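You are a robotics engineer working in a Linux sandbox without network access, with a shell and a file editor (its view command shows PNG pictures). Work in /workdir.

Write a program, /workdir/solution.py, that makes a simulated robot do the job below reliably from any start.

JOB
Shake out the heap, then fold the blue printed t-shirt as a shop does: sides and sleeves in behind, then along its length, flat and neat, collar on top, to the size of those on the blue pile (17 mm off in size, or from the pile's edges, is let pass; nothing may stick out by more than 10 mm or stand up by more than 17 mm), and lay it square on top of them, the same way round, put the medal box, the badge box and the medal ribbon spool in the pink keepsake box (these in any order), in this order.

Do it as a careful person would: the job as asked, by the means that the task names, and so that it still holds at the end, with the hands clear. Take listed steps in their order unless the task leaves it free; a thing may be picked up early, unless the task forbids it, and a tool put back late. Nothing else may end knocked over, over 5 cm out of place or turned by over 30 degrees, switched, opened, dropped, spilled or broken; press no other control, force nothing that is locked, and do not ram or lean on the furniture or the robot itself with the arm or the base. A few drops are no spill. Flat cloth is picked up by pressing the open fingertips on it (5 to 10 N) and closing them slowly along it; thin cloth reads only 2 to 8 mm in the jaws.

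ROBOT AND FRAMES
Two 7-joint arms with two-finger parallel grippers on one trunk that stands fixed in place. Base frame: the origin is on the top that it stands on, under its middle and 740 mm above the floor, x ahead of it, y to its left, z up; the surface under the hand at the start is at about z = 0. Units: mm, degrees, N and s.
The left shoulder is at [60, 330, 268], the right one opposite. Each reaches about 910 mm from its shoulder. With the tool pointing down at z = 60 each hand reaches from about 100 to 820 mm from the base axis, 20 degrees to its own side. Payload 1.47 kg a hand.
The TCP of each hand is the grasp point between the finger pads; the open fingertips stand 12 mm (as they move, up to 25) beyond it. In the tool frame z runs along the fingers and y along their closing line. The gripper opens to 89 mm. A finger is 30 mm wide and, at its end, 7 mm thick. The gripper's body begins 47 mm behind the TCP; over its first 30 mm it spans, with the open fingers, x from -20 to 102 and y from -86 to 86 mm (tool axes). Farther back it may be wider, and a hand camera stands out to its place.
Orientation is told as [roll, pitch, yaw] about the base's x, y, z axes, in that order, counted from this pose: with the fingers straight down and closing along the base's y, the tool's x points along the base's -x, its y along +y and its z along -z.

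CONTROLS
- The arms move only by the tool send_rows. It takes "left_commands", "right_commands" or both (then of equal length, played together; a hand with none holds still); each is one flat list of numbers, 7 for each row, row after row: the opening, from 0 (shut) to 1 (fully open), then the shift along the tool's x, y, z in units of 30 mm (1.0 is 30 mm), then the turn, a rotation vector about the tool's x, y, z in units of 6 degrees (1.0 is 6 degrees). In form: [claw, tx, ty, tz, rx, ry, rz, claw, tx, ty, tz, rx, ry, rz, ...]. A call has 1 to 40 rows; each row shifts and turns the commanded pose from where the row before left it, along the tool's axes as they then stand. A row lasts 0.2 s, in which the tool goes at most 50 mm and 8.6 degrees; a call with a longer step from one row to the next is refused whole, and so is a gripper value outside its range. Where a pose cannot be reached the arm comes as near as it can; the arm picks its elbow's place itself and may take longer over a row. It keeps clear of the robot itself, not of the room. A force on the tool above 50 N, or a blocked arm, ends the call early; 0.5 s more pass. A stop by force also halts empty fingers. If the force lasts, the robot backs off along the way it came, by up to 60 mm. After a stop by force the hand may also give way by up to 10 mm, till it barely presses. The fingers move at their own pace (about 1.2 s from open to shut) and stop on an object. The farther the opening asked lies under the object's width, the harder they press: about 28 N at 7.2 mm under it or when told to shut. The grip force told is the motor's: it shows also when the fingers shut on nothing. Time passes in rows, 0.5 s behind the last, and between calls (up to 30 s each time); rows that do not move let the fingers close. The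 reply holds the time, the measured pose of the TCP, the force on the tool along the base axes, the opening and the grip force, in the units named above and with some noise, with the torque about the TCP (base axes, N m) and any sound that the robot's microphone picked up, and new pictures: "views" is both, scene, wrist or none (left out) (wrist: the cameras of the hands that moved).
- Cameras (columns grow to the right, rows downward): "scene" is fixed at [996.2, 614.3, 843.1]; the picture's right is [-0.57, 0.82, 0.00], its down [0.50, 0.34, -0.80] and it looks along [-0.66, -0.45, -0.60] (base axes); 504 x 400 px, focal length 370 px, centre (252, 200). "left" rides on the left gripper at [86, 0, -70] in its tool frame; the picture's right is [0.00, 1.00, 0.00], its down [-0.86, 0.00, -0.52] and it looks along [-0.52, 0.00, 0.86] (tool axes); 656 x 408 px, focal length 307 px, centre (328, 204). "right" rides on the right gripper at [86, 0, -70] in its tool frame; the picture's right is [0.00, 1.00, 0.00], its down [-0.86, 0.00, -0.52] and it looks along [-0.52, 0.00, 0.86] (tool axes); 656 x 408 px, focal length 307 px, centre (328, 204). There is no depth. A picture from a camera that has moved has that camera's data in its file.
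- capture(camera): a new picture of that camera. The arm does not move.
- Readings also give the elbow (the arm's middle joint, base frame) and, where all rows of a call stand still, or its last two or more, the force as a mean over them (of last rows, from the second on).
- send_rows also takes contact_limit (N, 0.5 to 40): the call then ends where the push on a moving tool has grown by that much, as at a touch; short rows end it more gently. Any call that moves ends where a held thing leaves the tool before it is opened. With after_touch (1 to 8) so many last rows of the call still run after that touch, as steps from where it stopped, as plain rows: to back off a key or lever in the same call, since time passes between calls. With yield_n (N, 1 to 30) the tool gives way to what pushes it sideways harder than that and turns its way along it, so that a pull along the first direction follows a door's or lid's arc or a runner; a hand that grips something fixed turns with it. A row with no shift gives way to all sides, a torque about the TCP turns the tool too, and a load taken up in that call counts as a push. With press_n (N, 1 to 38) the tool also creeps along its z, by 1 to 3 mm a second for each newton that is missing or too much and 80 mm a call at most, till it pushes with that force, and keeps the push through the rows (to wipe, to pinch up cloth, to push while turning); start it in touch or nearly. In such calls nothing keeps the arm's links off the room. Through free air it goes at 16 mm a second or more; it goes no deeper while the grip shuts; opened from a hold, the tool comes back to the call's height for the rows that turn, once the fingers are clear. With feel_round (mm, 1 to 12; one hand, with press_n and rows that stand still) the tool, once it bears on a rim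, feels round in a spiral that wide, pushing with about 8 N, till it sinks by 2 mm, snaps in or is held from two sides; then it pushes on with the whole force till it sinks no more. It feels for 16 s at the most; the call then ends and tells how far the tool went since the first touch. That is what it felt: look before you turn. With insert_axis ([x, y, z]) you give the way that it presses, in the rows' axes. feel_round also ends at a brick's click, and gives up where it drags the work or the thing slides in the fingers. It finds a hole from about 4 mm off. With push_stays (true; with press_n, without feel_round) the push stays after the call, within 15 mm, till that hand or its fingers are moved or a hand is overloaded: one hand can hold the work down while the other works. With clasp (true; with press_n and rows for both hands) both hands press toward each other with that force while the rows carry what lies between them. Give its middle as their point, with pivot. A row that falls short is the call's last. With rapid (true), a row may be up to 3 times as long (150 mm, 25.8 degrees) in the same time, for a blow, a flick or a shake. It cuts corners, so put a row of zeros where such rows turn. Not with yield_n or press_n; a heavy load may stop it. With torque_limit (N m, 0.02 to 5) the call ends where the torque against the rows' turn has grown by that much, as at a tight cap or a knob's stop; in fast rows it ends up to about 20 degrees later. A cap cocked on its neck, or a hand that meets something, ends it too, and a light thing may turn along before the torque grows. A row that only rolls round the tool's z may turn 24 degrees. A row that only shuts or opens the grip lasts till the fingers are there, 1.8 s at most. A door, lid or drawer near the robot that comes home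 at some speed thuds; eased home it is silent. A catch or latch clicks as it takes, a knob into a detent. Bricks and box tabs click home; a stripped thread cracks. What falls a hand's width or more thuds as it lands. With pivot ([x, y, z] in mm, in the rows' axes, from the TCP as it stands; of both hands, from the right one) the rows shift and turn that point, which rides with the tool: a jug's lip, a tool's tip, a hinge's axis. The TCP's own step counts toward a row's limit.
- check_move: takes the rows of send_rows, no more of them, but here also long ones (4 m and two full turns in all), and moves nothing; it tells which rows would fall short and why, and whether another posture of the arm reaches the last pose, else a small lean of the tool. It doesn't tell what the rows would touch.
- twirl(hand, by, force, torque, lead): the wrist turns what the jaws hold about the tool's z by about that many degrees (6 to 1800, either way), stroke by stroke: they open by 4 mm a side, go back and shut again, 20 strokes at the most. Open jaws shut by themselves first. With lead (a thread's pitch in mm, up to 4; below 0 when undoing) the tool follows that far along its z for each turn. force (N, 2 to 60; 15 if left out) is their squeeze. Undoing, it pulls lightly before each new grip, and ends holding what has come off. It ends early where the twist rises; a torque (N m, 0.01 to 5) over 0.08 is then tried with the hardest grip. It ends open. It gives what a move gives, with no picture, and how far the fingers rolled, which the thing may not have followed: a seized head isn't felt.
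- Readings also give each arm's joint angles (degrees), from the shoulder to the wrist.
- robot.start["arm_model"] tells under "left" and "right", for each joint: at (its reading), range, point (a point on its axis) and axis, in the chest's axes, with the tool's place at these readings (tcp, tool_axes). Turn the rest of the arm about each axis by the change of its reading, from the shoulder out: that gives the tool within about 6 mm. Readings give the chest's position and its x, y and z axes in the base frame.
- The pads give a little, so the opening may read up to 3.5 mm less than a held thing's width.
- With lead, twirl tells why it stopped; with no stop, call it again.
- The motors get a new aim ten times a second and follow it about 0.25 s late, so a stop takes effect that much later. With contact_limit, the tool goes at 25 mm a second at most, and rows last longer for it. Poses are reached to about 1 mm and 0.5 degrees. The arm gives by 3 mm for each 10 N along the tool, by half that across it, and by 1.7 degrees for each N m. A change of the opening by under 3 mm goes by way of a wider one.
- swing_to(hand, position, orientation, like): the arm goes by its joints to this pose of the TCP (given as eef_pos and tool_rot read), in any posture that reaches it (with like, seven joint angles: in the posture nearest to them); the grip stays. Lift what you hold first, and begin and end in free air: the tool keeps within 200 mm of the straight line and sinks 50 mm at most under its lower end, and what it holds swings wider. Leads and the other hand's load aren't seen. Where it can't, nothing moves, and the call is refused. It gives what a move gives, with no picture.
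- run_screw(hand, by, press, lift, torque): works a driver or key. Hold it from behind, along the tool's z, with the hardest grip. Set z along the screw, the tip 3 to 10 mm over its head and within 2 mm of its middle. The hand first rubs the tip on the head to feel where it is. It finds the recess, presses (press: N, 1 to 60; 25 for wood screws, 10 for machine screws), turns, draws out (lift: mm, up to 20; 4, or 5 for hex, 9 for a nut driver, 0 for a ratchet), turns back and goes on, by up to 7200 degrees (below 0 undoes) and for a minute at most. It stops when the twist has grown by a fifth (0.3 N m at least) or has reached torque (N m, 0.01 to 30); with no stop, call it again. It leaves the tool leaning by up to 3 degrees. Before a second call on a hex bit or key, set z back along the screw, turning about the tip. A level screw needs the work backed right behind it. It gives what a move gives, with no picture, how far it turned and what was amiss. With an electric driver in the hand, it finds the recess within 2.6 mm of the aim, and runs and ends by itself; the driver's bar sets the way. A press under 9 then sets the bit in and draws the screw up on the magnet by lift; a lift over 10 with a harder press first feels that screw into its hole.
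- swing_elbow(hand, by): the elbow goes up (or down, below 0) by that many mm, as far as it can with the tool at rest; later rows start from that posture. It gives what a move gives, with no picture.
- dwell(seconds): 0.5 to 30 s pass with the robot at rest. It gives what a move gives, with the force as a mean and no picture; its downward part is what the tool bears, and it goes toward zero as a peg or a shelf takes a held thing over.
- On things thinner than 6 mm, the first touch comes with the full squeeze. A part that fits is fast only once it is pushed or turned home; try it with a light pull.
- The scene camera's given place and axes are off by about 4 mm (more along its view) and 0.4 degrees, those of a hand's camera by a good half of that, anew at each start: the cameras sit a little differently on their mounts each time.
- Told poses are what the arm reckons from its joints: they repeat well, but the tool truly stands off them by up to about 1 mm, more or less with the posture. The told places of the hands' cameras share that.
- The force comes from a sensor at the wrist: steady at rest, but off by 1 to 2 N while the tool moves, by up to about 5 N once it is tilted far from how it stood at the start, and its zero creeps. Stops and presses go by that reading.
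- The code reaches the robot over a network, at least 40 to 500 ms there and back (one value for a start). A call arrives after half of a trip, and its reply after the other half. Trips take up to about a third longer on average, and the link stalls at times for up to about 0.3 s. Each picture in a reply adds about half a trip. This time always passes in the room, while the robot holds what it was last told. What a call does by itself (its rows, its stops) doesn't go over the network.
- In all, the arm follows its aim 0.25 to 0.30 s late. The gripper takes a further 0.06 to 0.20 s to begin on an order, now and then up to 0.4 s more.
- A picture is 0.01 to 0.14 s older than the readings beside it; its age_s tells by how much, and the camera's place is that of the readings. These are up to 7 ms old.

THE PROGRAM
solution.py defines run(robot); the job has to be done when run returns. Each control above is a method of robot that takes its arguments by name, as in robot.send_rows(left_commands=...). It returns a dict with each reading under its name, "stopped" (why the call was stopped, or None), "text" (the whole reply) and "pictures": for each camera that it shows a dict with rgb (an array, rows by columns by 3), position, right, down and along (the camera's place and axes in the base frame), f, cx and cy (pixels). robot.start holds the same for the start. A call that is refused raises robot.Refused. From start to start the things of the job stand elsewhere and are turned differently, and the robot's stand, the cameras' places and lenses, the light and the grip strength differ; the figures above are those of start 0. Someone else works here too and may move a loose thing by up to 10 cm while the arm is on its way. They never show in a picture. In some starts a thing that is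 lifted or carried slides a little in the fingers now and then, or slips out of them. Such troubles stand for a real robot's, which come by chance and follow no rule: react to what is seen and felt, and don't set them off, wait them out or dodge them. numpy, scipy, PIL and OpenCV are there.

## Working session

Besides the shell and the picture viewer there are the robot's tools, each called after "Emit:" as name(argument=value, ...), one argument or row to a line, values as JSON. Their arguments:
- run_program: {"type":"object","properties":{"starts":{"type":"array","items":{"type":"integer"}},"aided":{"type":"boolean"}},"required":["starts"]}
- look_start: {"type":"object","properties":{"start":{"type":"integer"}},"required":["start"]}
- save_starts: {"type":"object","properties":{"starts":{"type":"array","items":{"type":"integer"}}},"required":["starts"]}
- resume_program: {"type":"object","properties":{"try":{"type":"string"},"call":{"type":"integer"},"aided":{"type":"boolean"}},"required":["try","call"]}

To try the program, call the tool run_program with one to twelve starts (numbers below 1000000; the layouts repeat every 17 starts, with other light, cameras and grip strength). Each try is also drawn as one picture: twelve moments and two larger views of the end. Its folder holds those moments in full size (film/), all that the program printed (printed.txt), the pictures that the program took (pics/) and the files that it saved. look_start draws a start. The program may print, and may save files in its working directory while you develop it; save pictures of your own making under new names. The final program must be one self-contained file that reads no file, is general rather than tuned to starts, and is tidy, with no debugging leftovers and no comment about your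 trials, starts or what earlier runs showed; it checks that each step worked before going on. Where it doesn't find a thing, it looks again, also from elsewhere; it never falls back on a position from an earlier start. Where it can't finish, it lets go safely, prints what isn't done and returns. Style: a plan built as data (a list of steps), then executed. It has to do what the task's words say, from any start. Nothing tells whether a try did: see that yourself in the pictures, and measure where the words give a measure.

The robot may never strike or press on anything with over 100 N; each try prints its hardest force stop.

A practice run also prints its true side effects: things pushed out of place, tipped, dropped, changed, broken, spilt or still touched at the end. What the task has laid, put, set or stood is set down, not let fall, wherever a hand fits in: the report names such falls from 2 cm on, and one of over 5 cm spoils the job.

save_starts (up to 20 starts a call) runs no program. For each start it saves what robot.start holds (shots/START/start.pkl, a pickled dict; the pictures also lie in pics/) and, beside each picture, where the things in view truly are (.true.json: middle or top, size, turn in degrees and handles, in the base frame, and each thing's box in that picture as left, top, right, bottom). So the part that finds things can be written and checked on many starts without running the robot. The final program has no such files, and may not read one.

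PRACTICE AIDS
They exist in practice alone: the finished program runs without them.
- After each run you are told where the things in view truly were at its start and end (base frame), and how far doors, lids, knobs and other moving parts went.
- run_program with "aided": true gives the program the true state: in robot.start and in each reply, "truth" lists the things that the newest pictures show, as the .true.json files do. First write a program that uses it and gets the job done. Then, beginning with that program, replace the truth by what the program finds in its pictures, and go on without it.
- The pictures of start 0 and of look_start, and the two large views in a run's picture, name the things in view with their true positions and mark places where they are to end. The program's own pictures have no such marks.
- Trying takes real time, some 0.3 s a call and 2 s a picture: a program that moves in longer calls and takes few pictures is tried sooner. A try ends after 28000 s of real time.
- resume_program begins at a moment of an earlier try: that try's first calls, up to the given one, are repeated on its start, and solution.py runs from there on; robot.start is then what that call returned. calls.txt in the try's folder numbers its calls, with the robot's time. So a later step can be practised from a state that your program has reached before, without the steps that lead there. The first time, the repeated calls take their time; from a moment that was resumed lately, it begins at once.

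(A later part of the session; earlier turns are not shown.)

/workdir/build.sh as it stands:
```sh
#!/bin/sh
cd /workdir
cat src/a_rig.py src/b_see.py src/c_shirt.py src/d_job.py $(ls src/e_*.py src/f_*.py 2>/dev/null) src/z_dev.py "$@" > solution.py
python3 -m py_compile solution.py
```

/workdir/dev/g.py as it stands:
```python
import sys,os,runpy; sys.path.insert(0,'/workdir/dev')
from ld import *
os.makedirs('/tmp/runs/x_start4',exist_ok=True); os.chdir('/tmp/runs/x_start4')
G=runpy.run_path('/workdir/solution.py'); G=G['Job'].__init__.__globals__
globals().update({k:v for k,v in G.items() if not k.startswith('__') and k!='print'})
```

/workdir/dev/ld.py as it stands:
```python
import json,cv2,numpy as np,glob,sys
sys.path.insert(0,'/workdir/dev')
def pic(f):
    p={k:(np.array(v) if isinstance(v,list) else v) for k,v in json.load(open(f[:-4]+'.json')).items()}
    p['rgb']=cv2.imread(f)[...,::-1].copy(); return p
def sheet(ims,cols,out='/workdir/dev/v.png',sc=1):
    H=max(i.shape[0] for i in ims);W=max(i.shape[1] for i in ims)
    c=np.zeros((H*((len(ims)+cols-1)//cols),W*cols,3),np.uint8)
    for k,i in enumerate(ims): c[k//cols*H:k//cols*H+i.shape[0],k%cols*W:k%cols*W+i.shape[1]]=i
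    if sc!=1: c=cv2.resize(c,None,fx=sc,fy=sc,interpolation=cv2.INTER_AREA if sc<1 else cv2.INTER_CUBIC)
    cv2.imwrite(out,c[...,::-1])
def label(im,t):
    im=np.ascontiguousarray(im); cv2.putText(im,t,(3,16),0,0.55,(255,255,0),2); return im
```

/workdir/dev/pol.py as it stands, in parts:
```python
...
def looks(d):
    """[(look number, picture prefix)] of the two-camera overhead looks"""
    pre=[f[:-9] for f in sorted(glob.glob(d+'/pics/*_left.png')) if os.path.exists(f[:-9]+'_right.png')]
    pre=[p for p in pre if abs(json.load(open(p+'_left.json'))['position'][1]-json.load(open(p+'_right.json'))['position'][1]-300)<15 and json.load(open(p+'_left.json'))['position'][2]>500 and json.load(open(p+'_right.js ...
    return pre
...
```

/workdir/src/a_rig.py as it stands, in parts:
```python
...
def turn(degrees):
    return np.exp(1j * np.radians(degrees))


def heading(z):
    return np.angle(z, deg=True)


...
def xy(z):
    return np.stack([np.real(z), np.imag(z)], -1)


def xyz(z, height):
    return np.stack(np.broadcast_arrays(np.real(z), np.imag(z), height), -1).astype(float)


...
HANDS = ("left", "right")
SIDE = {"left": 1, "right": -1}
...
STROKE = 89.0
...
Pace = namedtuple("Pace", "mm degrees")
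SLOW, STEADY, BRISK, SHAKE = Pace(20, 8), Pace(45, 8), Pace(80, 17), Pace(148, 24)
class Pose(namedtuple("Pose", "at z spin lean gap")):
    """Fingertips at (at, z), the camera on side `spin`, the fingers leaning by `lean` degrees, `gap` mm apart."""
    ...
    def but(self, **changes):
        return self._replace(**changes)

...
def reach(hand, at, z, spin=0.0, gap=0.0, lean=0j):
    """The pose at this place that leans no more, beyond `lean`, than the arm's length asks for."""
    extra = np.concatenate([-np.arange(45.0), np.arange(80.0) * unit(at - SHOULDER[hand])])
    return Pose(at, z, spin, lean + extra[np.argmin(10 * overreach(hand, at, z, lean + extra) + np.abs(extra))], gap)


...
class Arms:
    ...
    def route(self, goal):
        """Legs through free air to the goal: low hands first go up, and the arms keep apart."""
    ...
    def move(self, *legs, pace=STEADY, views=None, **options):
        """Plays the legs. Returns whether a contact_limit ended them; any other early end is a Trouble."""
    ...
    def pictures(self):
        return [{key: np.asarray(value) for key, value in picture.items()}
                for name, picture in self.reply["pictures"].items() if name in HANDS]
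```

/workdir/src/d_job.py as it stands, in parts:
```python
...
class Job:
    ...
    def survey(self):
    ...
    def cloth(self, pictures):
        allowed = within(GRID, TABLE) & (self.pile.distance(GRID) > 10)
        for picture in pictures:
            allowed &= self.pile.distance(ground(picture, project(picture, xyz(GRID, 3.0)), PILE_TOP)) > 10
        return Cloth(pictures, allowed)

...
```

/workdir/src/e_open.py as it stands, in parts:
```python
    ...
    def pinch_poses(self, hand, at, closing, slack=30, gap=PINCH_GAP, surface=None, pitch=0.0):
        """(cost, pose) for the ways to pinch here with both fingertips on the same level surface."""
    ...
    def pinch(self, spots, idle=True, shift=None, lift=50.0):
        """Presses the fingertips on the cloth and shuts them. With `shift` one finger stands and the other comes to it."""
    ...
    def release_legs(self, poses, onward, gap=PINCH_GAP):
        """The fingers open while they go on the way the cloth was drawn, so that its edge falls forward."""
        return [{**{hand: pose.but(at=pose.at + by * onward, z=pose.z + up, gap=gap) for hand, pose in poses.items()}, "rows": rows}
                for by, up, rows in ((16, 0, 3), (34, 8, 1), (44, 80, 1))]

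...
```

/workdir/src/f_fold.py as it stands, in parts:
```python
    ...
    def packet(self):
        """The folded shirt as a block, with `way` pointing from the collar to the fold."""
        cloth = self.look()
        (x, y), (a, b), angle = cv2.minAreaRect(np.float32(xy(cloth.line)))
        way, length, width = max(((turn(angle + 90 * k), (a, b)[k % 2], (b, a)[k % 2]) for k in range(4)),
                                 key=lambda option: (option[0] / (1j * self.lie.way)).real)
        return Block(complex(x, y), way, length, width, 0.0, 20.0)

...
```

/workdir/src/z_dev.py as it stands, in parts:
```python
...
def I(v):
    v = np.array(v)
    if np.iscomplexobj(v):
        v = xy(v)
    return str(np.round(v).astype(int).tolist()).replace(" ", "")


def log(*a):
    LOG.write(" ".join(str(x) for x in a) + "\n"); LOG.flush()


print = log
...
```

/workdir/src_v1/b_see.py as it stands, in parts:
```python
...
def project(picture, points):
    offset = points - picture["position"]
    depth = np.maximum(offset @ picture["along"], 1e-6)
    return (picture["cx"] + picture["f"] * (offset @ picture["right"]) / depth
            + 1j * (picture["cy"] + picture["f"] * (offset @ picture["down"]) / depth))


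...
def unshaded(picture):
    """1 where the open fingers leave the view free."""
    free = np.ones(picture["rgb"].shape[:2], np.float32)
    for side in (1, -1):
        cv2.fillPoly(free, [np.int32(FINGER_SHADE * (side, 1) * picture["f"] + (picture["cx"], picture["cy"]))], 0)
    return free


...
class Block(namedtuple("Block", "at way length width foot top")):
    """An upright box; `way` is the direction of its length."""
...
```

Emit:
resume_program(
  try="011_start4",
  call=85,
  aided=true,
)

```text
start 4: the program ran to its end; ended at 338 s after 31 calls; force stops 0; side effects: none; picture: runs/014_start4/film.png
truly, at the start (base frame, mm): blue printed t-shirt middle [475.0, 102.0, 33.0], its own corners (two of the hem, then the upper outer ends) [[555.0, 110.0, 2.0], [482.0, 93.0, 1.0], [429.0, 202.0, 1.0], [531.0, 32.0, 1.0]], the middle of its top edge [383.0, 126.0, 2.0], 20% lying open; medal box middle [486.0, -226.0, 19.0], turned 164.0 degrees; keepsake box top [536.0, -364.0, 4.0], turned 90.0 degrees; badge box middle [417.0, -206.0, 20.0], turned 164.0 degrees; medal ribbon spool middle [473.0, -141.0, 21.0], turned 164.0 degrees; folded blue t-shirt middle [537.0, 420.0, 39.0], turned 97.0 degrees; folded blue t-shirt middle [535.0, 417.0, 18.0], turned 95.0 degrees; shirt board middle [534.0, 418.0, 4.0], turned 96.0 degrees; keepsake board middle [461.0, -183.0, 4.0], turned 164.0 degrees; pink keepsake box middle [536.0, -364.0, 23.0], turned 90.0 degrees
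truly, at the end (base frame, mm): blue printed t-shirt middle [545.0, 424.0, 71.0], its own corners (two of the hem, then the upper outer ends) [[525.0, 400.0, 51.0], [504.0, 484.0, 62.0], [490.0, 436.0, 51.0], [500.0, 428.0, 55.0]], the middle of its top edge [455.0, 455.0, 56.0], 26% lying open; medal box middle [312.0, -413.0, 11.0], turned 88.0 degrees; keepsake box top [536.0, -364.0, 4.0], turned 90.0 degrees; badge box middle [393.0, -410.0, 12.0], turned 90.0 degrees; medal ribbon spool middle [350.0, -361.0, 13.0], turned 170.0 degrees; folded blue t-shirt middle [538.0, 420.0, 39.0], turned 97.0 degrees; folded blue t-shirt middle [535.0, 417.0, 18.0], turned 95.0 degrees; shirt board middle [534.0, 418.0, 4.0], turned 96.0 degrees; keepsake board middle [461.0, -183.0, 4.0], turned 164.0 degrees; pink keepsake box middle [536.0, -364.0, 23.0], turned 90.0 degrees
```

```bash
cd /workdir; cat runs/014_start4/log.txt | cut -c1-400; ls runs/014_start4/pics | grep png | tr '\n' ' '
```

```text
Wed Dec 23 16:34:43 2026
  #1 survey:634 t234 w8 |l [460,401,451] F[0,0,0] g88.8 e-44 |r [461,-231,453] F[0,0,0] g88.8 e-30 
  #2 find_board:681 t236 w11 |r [420,-188,403] F[0,0,0] g88.8 e-64 
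  #3 look:671 t238 w15 |l [400,231,472] F[0,0,0] g88.8 e-68 |r [400,-70,473] F[0,0,0] g88.8 e-11 
LOOK 1 call 3 area 141788 own [[604,244,2],[624,-51,2],[287,-144,6],[321,315,3]] neck [219,97,2] top 26.0 open 0.93
LIE [(944, -90), (664, -84), (424, -100)] [193,93] down beyond 0 neck [[51,3],[-54,11]] hem 428 ext [[189,167],[236,235],[160,148],[157,157],[150,154]]
  #4 look:671 t241 w19 |l [400,230,472] F[0,0,0] g88.8 e-68 |r [400,-70,473] F[0,0,0] g88.8 e-11 
LOOK 2 call 4 area 141644 own [[604,244,2],[624,-51,2],[287,-144,6],[321,315,3]] neck [219,97,2] top 26.0 open 0.93
LIE [(948, -90)] [193,92] down beyond 0 neck [[51,3],[-55,12]] hem 428 ext [[189,169],[235,236],[159,149],[156,158],[149,153]]
  #5 check side_hold:1047 every row is in reach
PINCH fold_over r [327,308] z7 spin -1 lean 18 own [-218,130] l [604,233] z2 spin -1 lean 0 own [-147,408]
  #6 pinch:824 t246 w27 |l [603,233,27] F[0,0,1] g34.8 e253 |r [321,307,30] F[0,0,0] g34.8 e203 
  #7 pinch:830 t253 w83 |l [603,215,38] F[0,0,-1] g3.6 e247 |r [320,289,41] F[0,0,0] g4.0 e209 
  #8 fold_over:1136 t256 w110 |l [603,176,56] F[0,0,0] g3.6 e242 |r [318,181,112] F[0,0,0] g3.6 e188 
  #9 fold_over:1137 t260 w154 |l [602,137,36] F[0,0,0] g3.6 e252 |r [318,71,39] F[-1,0,0] g2.8 e215 
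  #10 fold_over:1140 t262 w185 |l [601,111,115] F[0,-1,0] g19.6 e238 |r [317,44,118] F[0,0,0] g19.6 e125 
  #11 look:671 t266 w193 |l [400,230,472] F[0,0,0] g88.8 e-27 |r [402,-68,473] F[0,0,0] g88.8 e142 
LOOK 3 call 11 area 112688 own [[604,148,9],[624,-51,2],[287,-144,6],[321,79,17]] neck [217,95,2] top 42.0 open 0.74
LIE [(625, -90)] [193,93] down beyond 0 neck [[53,2],[-51,10]] hem 428 ext [[191,89],[237,95],[162,106],[159,102],[152,90]]
  #12 check side_hold:1047 every row is in reach
PINCH fold_over l [305,-139] z7 spin -1 lean 18 own [231,115] r [599,-53] z2 spin -1 lean 0 own [142,408]
  #13 pinch:824 t271 w208 |l [298,-140,30] F[0,0,0] g35.2 e139 |r [601,-54,28] F[0,0,1] g34.4 e328 
  #14 pinch:830 t279 w249 |l [297,-122,42] F[0,0,0] g2.4 e133 |r [600,-36,39] F[0,0,0] g2.4 e329 
  #15 fold_over:1136 t281 w263 |l [298,1,123] F[0,0,0] g2.4 e54 |r [602,-2,53] F[0,0,0] g2.4 e327 
  #16 fold_over:1137 t284 w279 |l [308,123,39] F[0,0,-1] g2.4 e146 |r [598,29,37] F[0,0,0] g2.4 e312 
  #17 fold_over:1140 t286 w291 |l [308,150,119] F[0,0,-1] g20.0 e25 |r [598,56,117] F[0,0,0] g19.6 e290 
  #18 look:671 t290 w297 |l [400,230,472] F[0,0,0] g88.8 e-17 |r [403,-70,473] F[0,0,0] g88.4 e-40 
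LOOK 4 call 18 area 83648 own [[605,148,9],[623,19,21],[295,115,19],[321,78,14]] neck [217,95,2] top 42.0 open 0.55
LIE [(267, -92)] [199,95] down beyond 0 neck [[54,-3],[-50,2]] hem 428 ext [[101,89],[104,98],[101,114],[98,108],[95,102]]
PINCH fold_over l [618,140] z4 spin 88 lean 6 own [-64,416] r [612,13] z4 spin -92 lean 6 own [64,416]
  #19 pinch:824 t293 w303 |l [618,142,31] F[-1,-1,4] g34.8 e248 |r [614,10,29] F[0,1,3] g34.8 e319 
  #20 pinch:830 t301 w361 |l [600,143,39] F[0,0,0] g2.8 e236 |r [597,10,40] F[0,0,0] g4.0 e311 
  #21 fold_over:1136 t304 w382 |l [423,151,172] F[0,0,0] g2.8 e45 |r [420,17,172] F[0,0,0] g3.6 e104 
  #22 fold_over:1137 t308 w410 |l [261,158,48] F[0,0,0] g2.8 e62 |r [243,26,46] F[0,0,0] g3.6 e-88 
  #23 fold_over:1140 t312 w428 |l [235,159,128] F[0,0,0] g20.0 e-10 |r [217,27,126] F[0,0,0] g19.6 e-130 
  #24 look:671 t314 w432 |l [400,230,472] F[0,0,0] g88.8 e49 |r [402,-71,473] F[0,0,0] g88.8 e-1 
LOOK 5 call 24 area 43556 own [[246,159,20],[230,35,21],[293,116,16],[321,77,14]] neck [217,95,2] top 48.0 open 0.3
PINCH stack l [418,90] z2 spin 89 lean 0
  #25 pinch:824 t318 w440 |l [418,88,28] F[-1,0,3] g50.0 e131 |r [422,-250,426] F[0,0,0] g88.8 e24 
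  #26 pinch:830 t320 w456 |l [418,89,57] F[0,0,0] g4.4 e122 
  #27 stack:1182 t323 w479 |l [254,92,369] F[0,0,-1] g4.4 e52 
  #28 stack:1184 t329 w522 |l [404,401,314] F[0,0,-1] g4.0 e178 
  #29 stack:1188 t333 w553 |l [641,431,88] F[-1,0,0] g4.0 e250 
  #30 let_go:843 t335 w569 |l [684,435,168] F[0,0,0] g34.4 e291 
  #31 stack:1190 t338 w573 |l [497,417,402] F[0,0,0] g88.4 e174 
{'name': 'blue printed t-shirt', 'centre': [545.0, 424.0, 71.0], 'corners': [[658.0, 466.0, 66.0], [448.0, 500.0, 90.0], [439.0, 342.0, 57.0], [638.0, 338.0, 57.0]], 'top_z': 107.0, 'own_corners': [[525.0, 400.0, 51.0], [504.0, 484.0, 62.0], [490.0, 436.0, 51.0], [500.0, 428.0, 55.0]], 'lies_open': 0.26, 'neck': [455.0, 455.0, 56.0]}
END t 337.5 wall 573
118_left.png 118_right.png 119_left.png 119_right.png 120_right.png 121_left.png 121_right.png 122_left.png 122_right.png 127_left.png 127_right.png 127_scene.png 128_left.png 128_right.png 128_scene.png 129_left.png 129_right.png 129_scene.png 130_left.png 130_right.png 135_left.png 135_right.png 135_scene.png 136_left.png 136_right.png 136_scene.png 137_left.png 137_right.png 137_scene.png 138_left.png 138_right.png 142_left.png 142_right.png 142_scene.png 143_left.png 143_right.png 143_scene.png 144_left.png 144_right.png 144_scene.png 145_left.png 145_right.png 149_left.png 149_scene.png 150_left.png 150_scene.png 152_left.png 
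```

View /workdir/runs/014_start4/film.png

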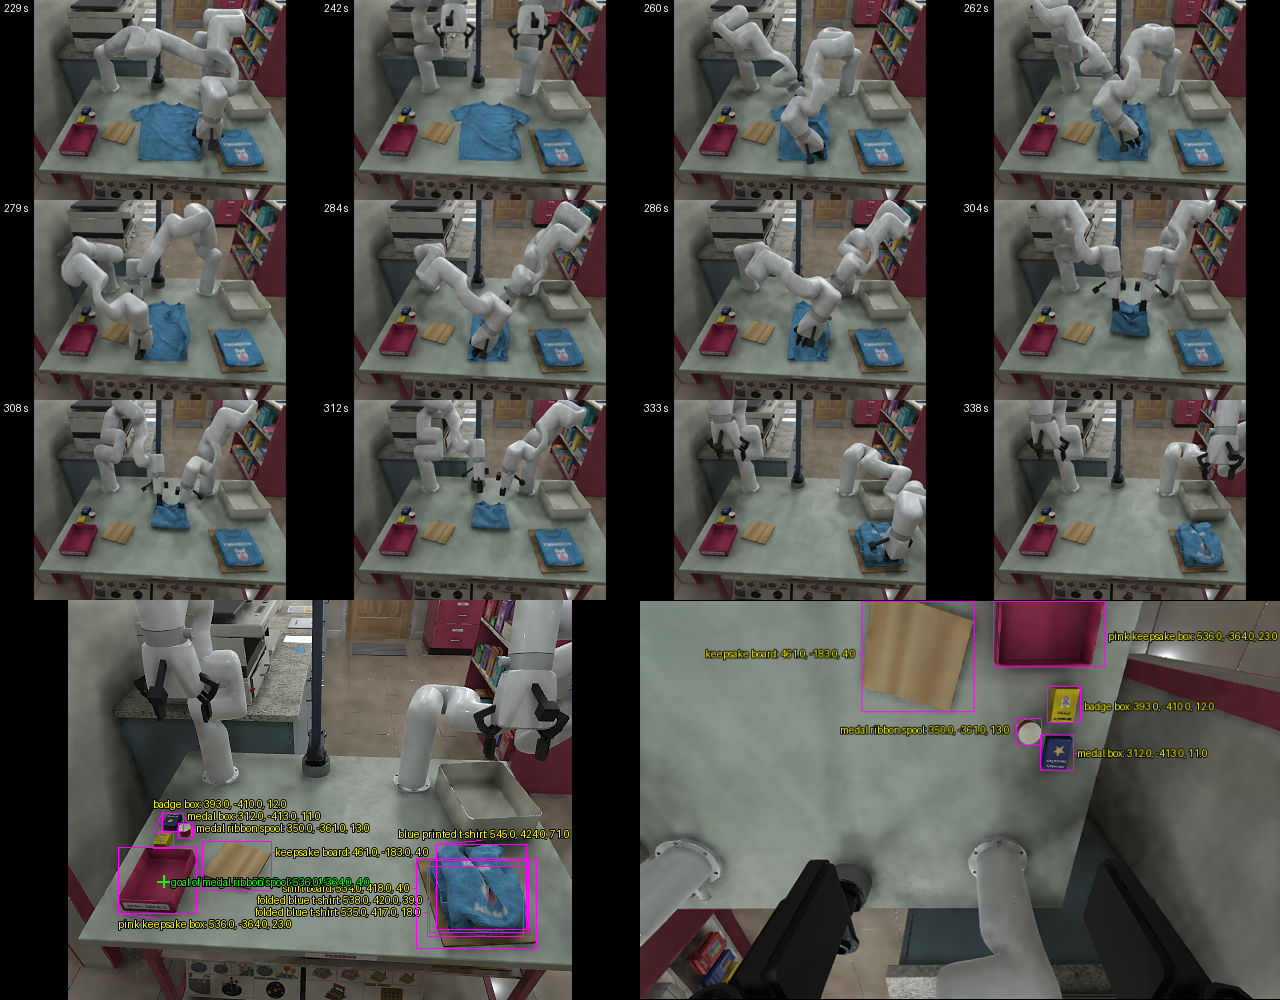

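```bash
cd /workdir && cat > dev/zoom.py <<'E'
"""zoom.py COLS x0 x1 y0 y1 height scale run/prefix[:cams] ...  -> overhead mosaics at 1 mm/px*scale"""
from g import *
import sys,glob
cols=int(sys.argv[1]); x0,x1,y0,y1,h,sc=map(float,sys.argv[2:8]); ims=[]
for a in sys.argv[8:]:
    a,_,cams=a.partition(':'); d,n=a.split('/')
    fs=[f for f in sorted(glob.glob(f'/workdir/runs/{d}/pics/{n}_*.png')) if 'scene' not in f and (not cams or f.split('_')[-1][0] in cams)]
    W=np.arange(x0,x1,1/sc)[:,None]+1j*np.arange(y0,y1,1/sc); out=0;m_=0
    for f in fs:
        q=pic(f); px=project(q,xyz(W,h))-(.5+.5j)
        m=cv2.remap(unshaded(q),px.real.astype(np.float32),px.imag.astype(np.float32),1)>.99
        w=m/(1+np.abs(W-complex(*q['position'][:2]))/50)**6
        out=out+cv2.remap(q['rgb'],px.real.astype(np.float32),px.imag.astype(np.float32),2)*w[...,None]; m_=m_+w
    im=np.ascontiguousarray(np.clip(1.25*out/np.maximum(m_,1e-20)[...,None],0,255).astype(np.uint8))
    for y in range(int(np.ceil(y0/50)*50),int(y1),50): cv2.line(im,(int((y-y0)*sc),len(im)-8),(int((y-y0)*sc),len(im)),(255,255,0),1)
    for x in range(int(np.ceil(x0/50)*50),int(x1),50): cv2.line(im,(0,int((x-x0)*sc)),(8,int((x-x0)*sc)),(255,255,0),1)
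    ims.append(label(im,a.replace('_start','.')))
sheet(ims,cols)
E
cat > dev/raw.py <<'E'
"""raw.py COLS SCALE run/name[:x0,y0,x1,y1] ..."""
from ld import *
ims=[]
for a in sys.argv[3:]:
    a,_,c=a.partition(':'); d,n=a.split('/'); im=cv2.imread(f'/workdir/runs/{d}/pics/{n}.png')[...,::-1]
    if c: x0,y0,x1,y1=map(int,c.split(',')); im=im[y0:y1,x0:x1]
    s=float(sys.argv[2])*(2.2 if 'scene' in n and c else 1); ims.append(label(cv2.resize(im,None,fx=s,fy=s,interpolation=cv2.INTER_CUBIC),a.replace('_start','.')))
sheet(ims,int(sys.argv[1]))
E
cd dev; python3 zoom.py 3 170 660 -160 240 15 1.2 014_start4/130 014_start4/138 014_start4/145; cp v.png v1.png; python3 raw.py 3 0.9 014_start4/149_scene:250,130,504,380 014_start4/150_scene:250,130,504,380 014_start4/152_left 014_start4/149_left 014_start4/142_scene:130,130,400,340 014_start4/143_scene:130,130,400,340
```

```text
(no output)
```

View /workdir/dev/v1.png

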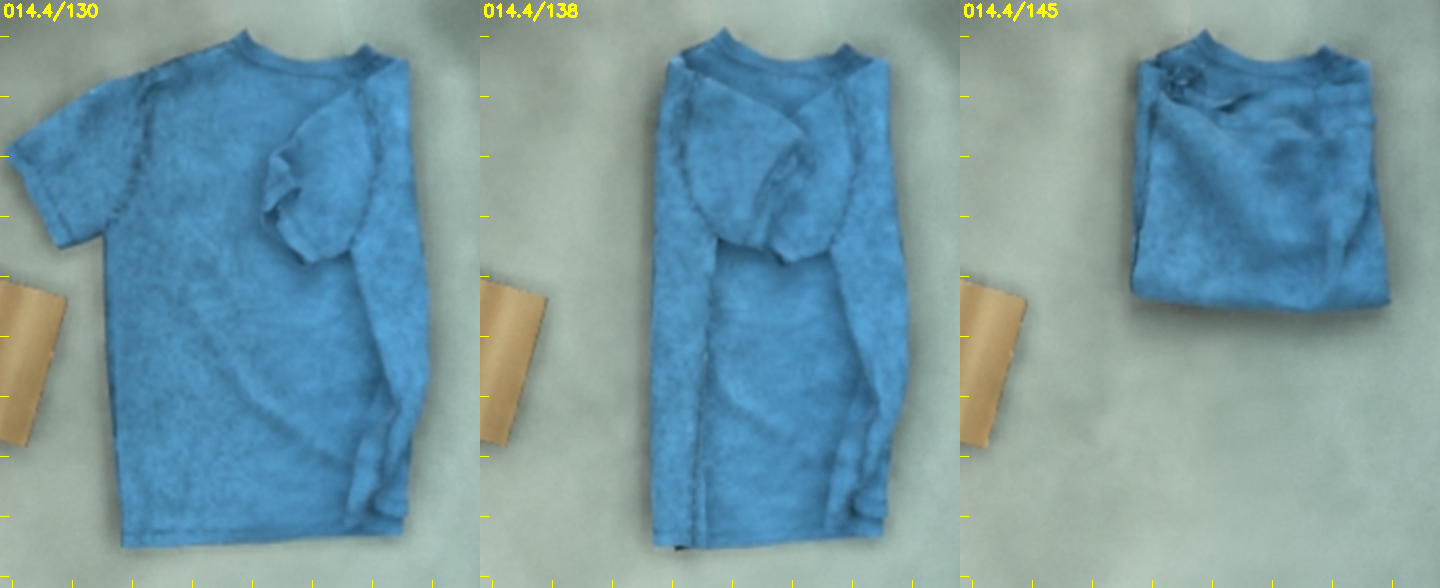

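View /workdir/dev/v.png

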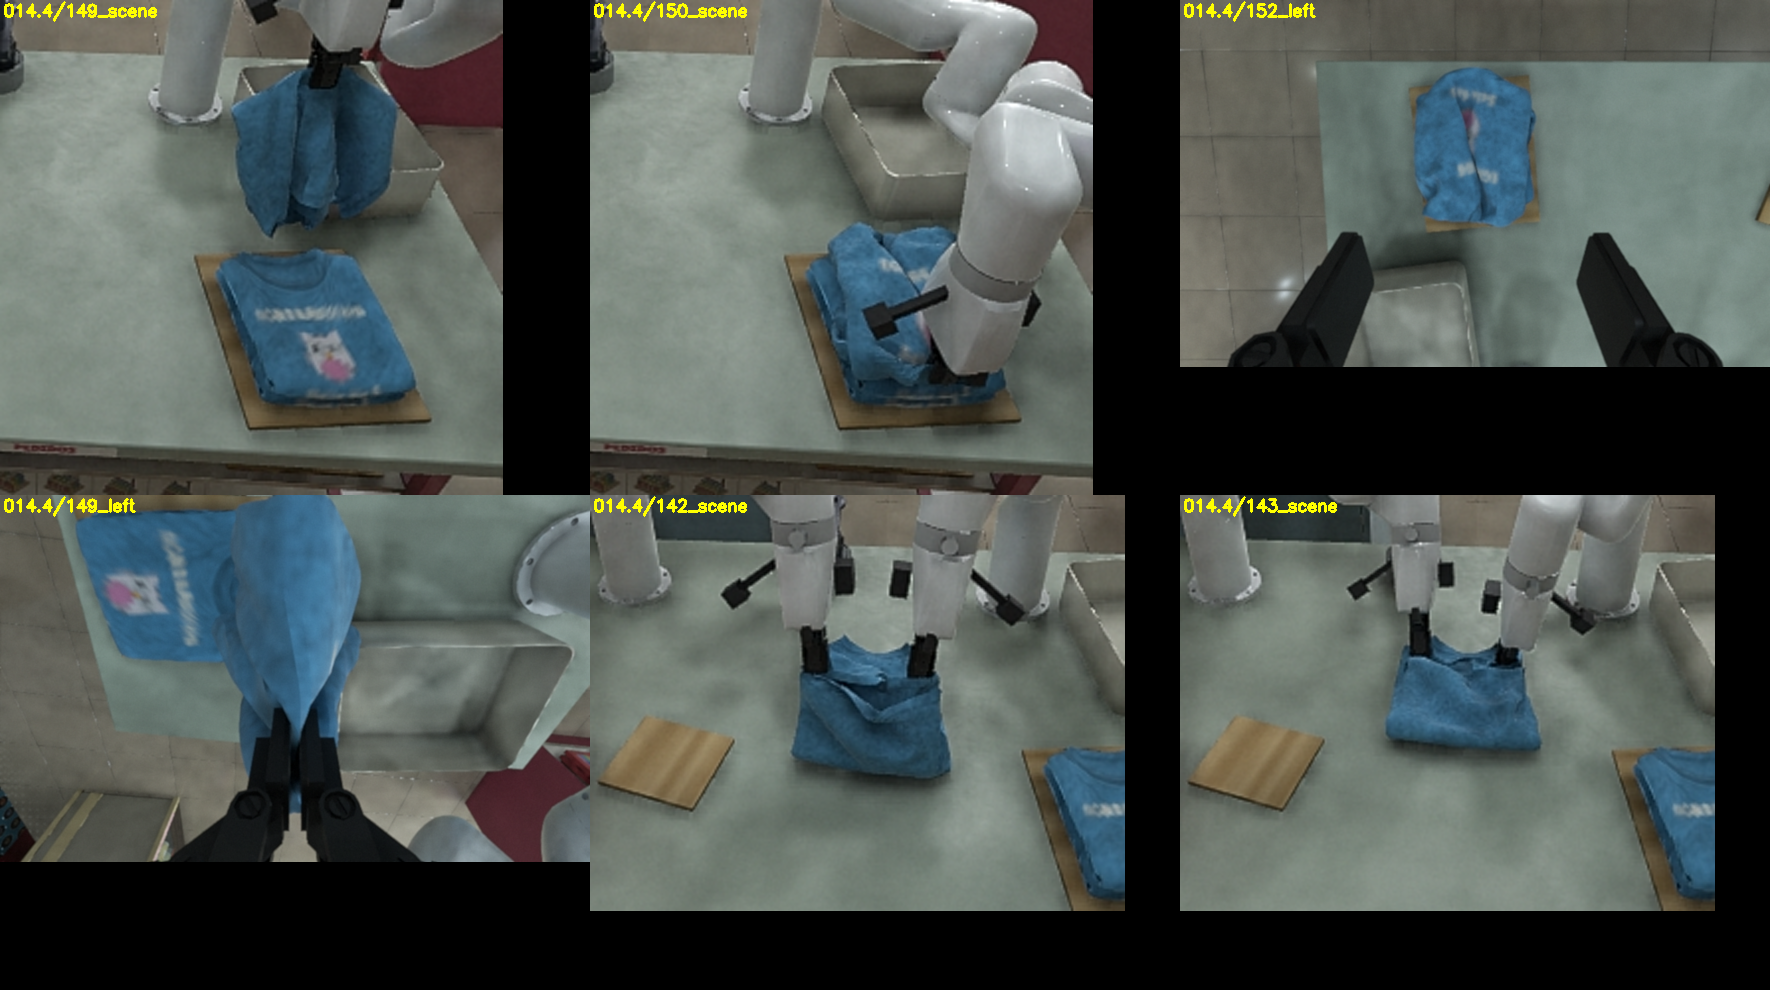

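```bash
cd /workdir
python3 - <<'E'
import json,glob,numpy as np
for n in range(17):
    T=json.load(open(f'/workdir/shots/{n}/pics/000_scene.true.json'))['things']
    p=max((t for t in T if t['name'].startswith('folded')),key=lambda t:t['centre'][2]); 
    c=complex(*p['centre'][:2]); w=np.exp(1j*np.radians(p['turn']-90)) if 'turn' in p else None
    if n==0: print(p,[ (t['name'],t.get('size')) for t in T])
    if w is None: w=np.exp(1j*np.radians([v for k,v in p.items() if 'turn' in k or 'yaw' in k][0]-90))
    S=60-330j; d=lambda a,b:round(abs(c+w*complex(a,b)-S))
    print(n,np.round(c),round(np.angle(w,deg=True)),'far grip',d(110,-75),'near grip',d(-100,-75),'mid',d(0,-90))
E
```

```text
{'name': 'folded blue t-shirt', 'centre': [496.0, 473.0, 39.0], 'size': [189.0, 229.0, 21.0], 'yaw': 98.0, 'tilt': 0, 'foot_top_z': [29.0, 50.0], 'box': [273, 305, 369, 400]} [('blue printed t-shirt', None), ('medal box', [40.0, 55.0, 22.0]), ('keepsake box', [124.0, 164.0]), ('badge box', [36.0, 50.0, 24.0]), ('medal ribbon spool', [36.0, 36.0, 26.0]), ('folded blue t-shirt', [189.0, 229.0, 21.0]), ('keepsake board', [130.0, 140.0, 8.0]), ('folded blue t-shirt', [189.0, 229.0, 21.0]), ('shirt board', [210.0, 260.0, 8.0]), ('pink keepsake box', [130.0, 170.0, 45.0]), ('shirt tub', [215.0, 275.0, 90.0])]
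0 (496+473j) 8 far grip 928 near grip 795 mid 843
1 (535+414j) -8 far grip 870 near grip 775 mid 802
2 (504+444j) 10 far grip 915 near grip 771 mid 825
3 (512+456j) -2 far grip 902 near grip 795 mid 828
4 (537+420j) 7 far grip 911 near grip 768 mid 821
5 (522+477j) 3 far grip 936 near grip 814 mid 856
6 (524+399j) -12 far grip 842 near grip 762 mid 780
7 (507+437j) 20 far grip 933 near grip 763 mid 833
8 (485+494j) 8 far grip 939 near grip 809 mid 855
9 (504+452j) -26 far grip 839 near grip 824 mid 809
10 (495+401j) -8 far grip 834 near grip 745 mid 768
11 (477+399j) -5 far grip 828 near grip 732 mid 759Traceback (most recent call last):
  File "<stdin>", line 4, in <module>
ValueError: max() iterable argument is empty
```

```bash
cd /workdir && cat > dev/x1.py <<'E'

def rect(cloth, ref):
    (x, y), (a, b), angle = cv2.minAreaRect(np.float32(xy(cloth.line)))
    way, length, width = max(((turn(angle + 90 * k), (a, b)[k % 2], (b, a)[k % 2]) for k in range(4)), key=lambda o: (o[0] / ref).real)
    log("RECT", I(complex(x, y)), round(heading(way)), round(length), round(width))
    return Block(complex(x, y), way, length, width, 0.0, 20.0)

def close_look(job, at):
    goal = {h: Pose(at + 95j * SIDE[h] - 10, 270.0, 0.0, 24 + 0j - 8j * SIDE[h], STROKE) for h in HANDS}
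    job.arms.move(*job.arms.route(goal), {"rows": 2}, pace=BRISK, views="wrist")
    return job.cloth(job.arms.pictures())

def end_spots(job, blk, out, inset, half, gap):
    across = 1j * out * np.sign(out.real)
    spots = {}
    for hand in HANDS:
        ways = job.pinch_poses(hand, blk.at + out * (blk.length / 2 - inset) + half * SIDE[hand] * across, out, 0, gap)
        pose = min((way for _, way in ways), key=lambda way: abs(way.spin - 90 * SIDE[hand]))
        spots[hand] = pose.but(lean=-SIDE[hand] * 6 * across, z=pose.z + 1)
    return spots

def two(job, spots, mid, z, lean=0j):
    m = (spots["left"].at + spots["right"].at) / 2
    return {h: reach(h, p.at - m + mid, z, p.spin, 0.0, p.lean + lean) for h, p in spots.items()}

def hang_lay(job, spots, out, L, x_touch, way, lane=90.0, end_z=20.0, end_lean=0.0):
    arms = job.arms
    m = (spots["left"].at + spots["right"].at) / 2
    arms.move(two(job, spots, m - out * .12 * L, .5 * L), two(job, spots, m - out * .5 * L, .9 * L), two(job, spots, m - out * .8 * L, L + 50), pace=Pace(35, 8))
    arms.move(two(job, spots, complex(x_touch, lane), L + 50), {"rows": 3}, views="both")
    log("HANG", I([arms.width(h) * 10 for h in HANDS]))
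    legs = [two(job, spots, complex(x_touch + way * L * s, lane), end_z + (L - 8 - end_z) * r, -way * end_lean * s) for s, r in ((0, 1.08), (0.1, 0.92), (0.4, 0.68), (0.7, 0.38), (0.92, 0.08), (1, 0))]
    arms.move(*legs[:3], pace=Pace(25, 8), views="both")
    arms.move(*legs[3:], pace=Pace(25, 8), views="both")
    arms.move(*job.release_legs(legs[-1], 0.7 * way, 30.0))

@guarded
def run(robot):
    job = Job(robot); job.survey()
    blk = rect(close_look(job, 320 + 90j), 1)
    spots = end_spots(job, blk, blk.way, 14.0, 64.0, 44.0)
    job.pinch(spots, lift=25.0)
    hang_lay(job, spots, blk.way, 212.0, 560.0, -1)
    blk = rect(close_look(job, 450 + 90j), 1)
    spots = end_spots(job, blk, blk.way, 32.0, 68.0, 56.0)
    job.pinch(spots, lift=25.0)
    hang_lay(job, spots, blk.way, 198.0, 330.0, 1)
    blk = rect(close_look(job, 440 + 90j), 1)
E
./build.sh dev/x1.py;  R=runs/014_start4/pics; python3 dev/mock.py 4 3 $R/119 $R/145; grep -v "^  #" /tmp/runs/mock_start4/log.txt | cut -c1-250; sed -n 100,112p runs/014_start4/calls.txt
```

```text
ok, robot time 39.0
Wed Dec 23 17:19:06 2026
LOOK 1 call 2 area 43556 own [[555,110,2],[482,93,1],[429,202,1],[531,32,1]] neck [383,126,2] top 113.0 open 0.2
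RECT [313,92] -1 234 214
PINCH run l [418,154] z4 spin 89 lean 6 r [415,26] z4 spin -91 lean 6
HANG [30,30]
LOOK 2 call 10 area 43556 own [[555,110,2],[482,93,1],[429,202,1],[531,32,1]] neck [383,126,2] top 113.0 open 0.2
RECT [313,92] -1 234 214
PINCH run l [400,158] z4 spin 89 lean 6 r [397,22] z4 spin -91 lean 6
HANG [30,30]
LOOK 3 call 18 area 43556 own [[555,110,2],[482,93,1],[429,202,1],[531,32,1]] neck [383,126,2] top 113.0 open 0.2
RECT [313,92] -1 234 214
END t 39.0 wall 1
100 281.0 s send_rows
101 283.8 s send_rows
102 286.2 s send_rows
103 289.8 s send_rows
104 293.4 s send_rows
105 301.4 s send_rows
106 304.4 s send_rows
107 308.4 s send_rows
108 311.6 s send_rows
109 314.2 s send_rows
110 317.6 s send_rows
111 319.6 s send_rows
112 322.7 s send_rows
```

Emit:
resume_program(
  try="014_start4",
  call=109,
  aided=true,
)

```text
start 4: the program ran to its end; ended at 344 s after 10 calls; force stops 0; side effects: none; picture: runs/015_start4/film.png
truly, at the start (base frame, mm): blue printed t-shirt middle [475.0, 102.0, 33.0], its own corners (two of the hem, then the upper outer ends) [[555.0, 110.0, 2.0], [482.0, 93.0, 1.0], [429.0, 202.0, 1.0], [531.0, 32.0, 1.0]], the middle of its top edge [383.0, 126.0, 2.0], 20% lying open; medal box middle [486.0, -226.0, 19.0], turned 164.0 degrees; keepsake box top [536.0, -364.0, 4.0], turned 90.0 degrees; badge box middle [417.0, -206.0, 20.0], turned 164.0 degrees; medal ribbon spool middle [473.0, -141.0, 21.0], turned 164.0 degrees; folded blue t-shirt middle [537.0, 420.0, 39.0], turned 97.0 degrees; folded blue t-shirt middle [535.0, 417.0, 18.0], turned 95.0 degrees; shirt board middle [534.0, 418.0, 4.0], turned 96.0 degrees; keepsake board middle [461.0, -183.0, 4.0], turned 164.0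 degrees; pink keepsake box middle [536.0, -364.0, 23.0], turned 90.0 degrees
truly, at the end (base frame, mm): blue printed t-shirt middle [425.0, 83.0, 13.0], its own corners (two of the hem, then the upper outer ends) [[488.0, 203.0, 8.0], [468.0, -29.0, 2.0], [461.0, 65.0, 3.0], [469.0, 68.0, 14.0]], the middle of its top edge [549.0, 64.0, 4.0], 35% lying open; medal box middle [312.0, -413.0, 11.0], turned 88.0 degrees; keepsake box top [536.0, -364.0, 4.0], turned 90.0 degrees; badge box middle [393.0, -410.0, 12.0], turned 90.0 degrees; medal ribbon spool middle [350.0, -361.0, 13.0], turned 170.0 degrees; keepsake board middle [461.0, -183.0, 4.0], turned 164.0 degrees; folded blue t-shirt middle [537.0, 420.0, 39.0], turned 97.0 degrees; folded blue t-shirt middle [535.0, 417.0, 18.0], turned 95.0 degrees; shirt board middle [534.0, 418.0, 4.0], turned 96.0 degrees
```

```bash
cd /workdir; cat runs/015_start4/log.txt | cut -c1-300; ls runs/015_start4/pics | grep png | tr '\n' ' '
```

```text
Wed Dec 23 17:20:43 2026
  #1 survey:634 t317 w448 |l [460,399,453] F[0,0,0] g88.8 e31 |r [460,-229,453] F[0,0,0] g88.8 e-26 
  #2 close_look:1306 t320 w454 |l [301,188,292] F[0,0,0] g88.8 e2 |r [300,-7,293] F[0,0,0] g88.8 e-65 
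LOOK 1 call 2 area 44392 own [[246,159,20],[230,35,21],[293,116,16],[321,77,14]] neck [217,95,2] top 48.0 open 0.3
RECT [314,93] -2 236 218
PINCH run l [420,154] z4 spin 88 lean 6 r [416,26] z4 spin -92 lean 6
  #3 pinch:824 t324 w464 |l [424,156,32] F[-3,2,13] g44.4 e125 |r [417,25,32] F[-1,0,6] g44.0 e218 
  #4 pinch:830 t326 w489 |l [422,156,53] F[0,0,0] g3.6 e116 |r [416,24,53] F[0,0,0] g6.8 e204 
  #5 hang_lay:1325 t329 w521 |l [255,163,286] F[0,0,-1] g3.6 e13 |r [246,30,287] F[0,0,0] g6.8 e-34 
  #6 hang_lay:1326 t332 w551 |l [564,157,287] F[0,0,-1] g3.6 e141 |r [559,24,287] F[0,0,0] g6.8 e229 
HANG [36,68]
  #7 hang_lay:1329 t335 w576 |l [479,157,170] F[0,0,0] g3.6 e109 |r [474,24,170] F[0,0,0] g6.8 e184 
  #8 hang_lay:1330 t338 w614 |l [353,158,45] F[0,0,1] g3.6 e105 |r [347,24,45] F[0,0,2] g6.8 e176 
  #9 hang_lay:1331 t341 w634 |l [322,157,124] F[0,0,0] g30.0 e52 |r [315,24,125] F[0,0,0] g30.0 e87 
  #10 close_look:1306 t343 w639 |l [431,188,292] F[0,0,0] g88.8 e57 |r [430,-8,293] F[0,0,0] g88.8 e21 
LOOK 2 call 10 area 416652 own [[488,203,8],[468,-29,2],[461,65,3],[469,68,14]] neck [549,64,4] top 36.0 open 0.35
RECT [384,88] 0 629 960
Traceback (most recent call last):
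  File "solution.py", line 1246, in run
    fn(SPY)
    ~~^^^^^
  File "solution.py", line 1341, in run
    spots = end_spots(job, blk, blk.way, 32.0, 68.0, 56.0)
  File "solution.py", line 1314, in end_spots
    pose = min((way for _, way in ways), key=lambda way: abs(way.spin - 90 * SIDE[hand]))
ValueError: min() iterable argument is empty

END t 343.2 wall 639
148_left.png 148_right.png 149_left.png 149_right.png 150_left.png 150_right.png 155_left.png 155_right.png 155_scene.png 156_left.png 156_right.png 156_scene.png 157_left.png 157_right.png 157_scene.png 159_left.png 159_right.png 
```

```bash
cd /workdir/dev; python3 raw.py 3 0.85 015_start4/155_scene:110,130,400,380 015_start4/156_scene:110,130,400,380 015_start4/157_scene:110,130,400,380 015_start4/150_left 015_start4/159_left 015_start4/159_right
```

```text
(no output)
```

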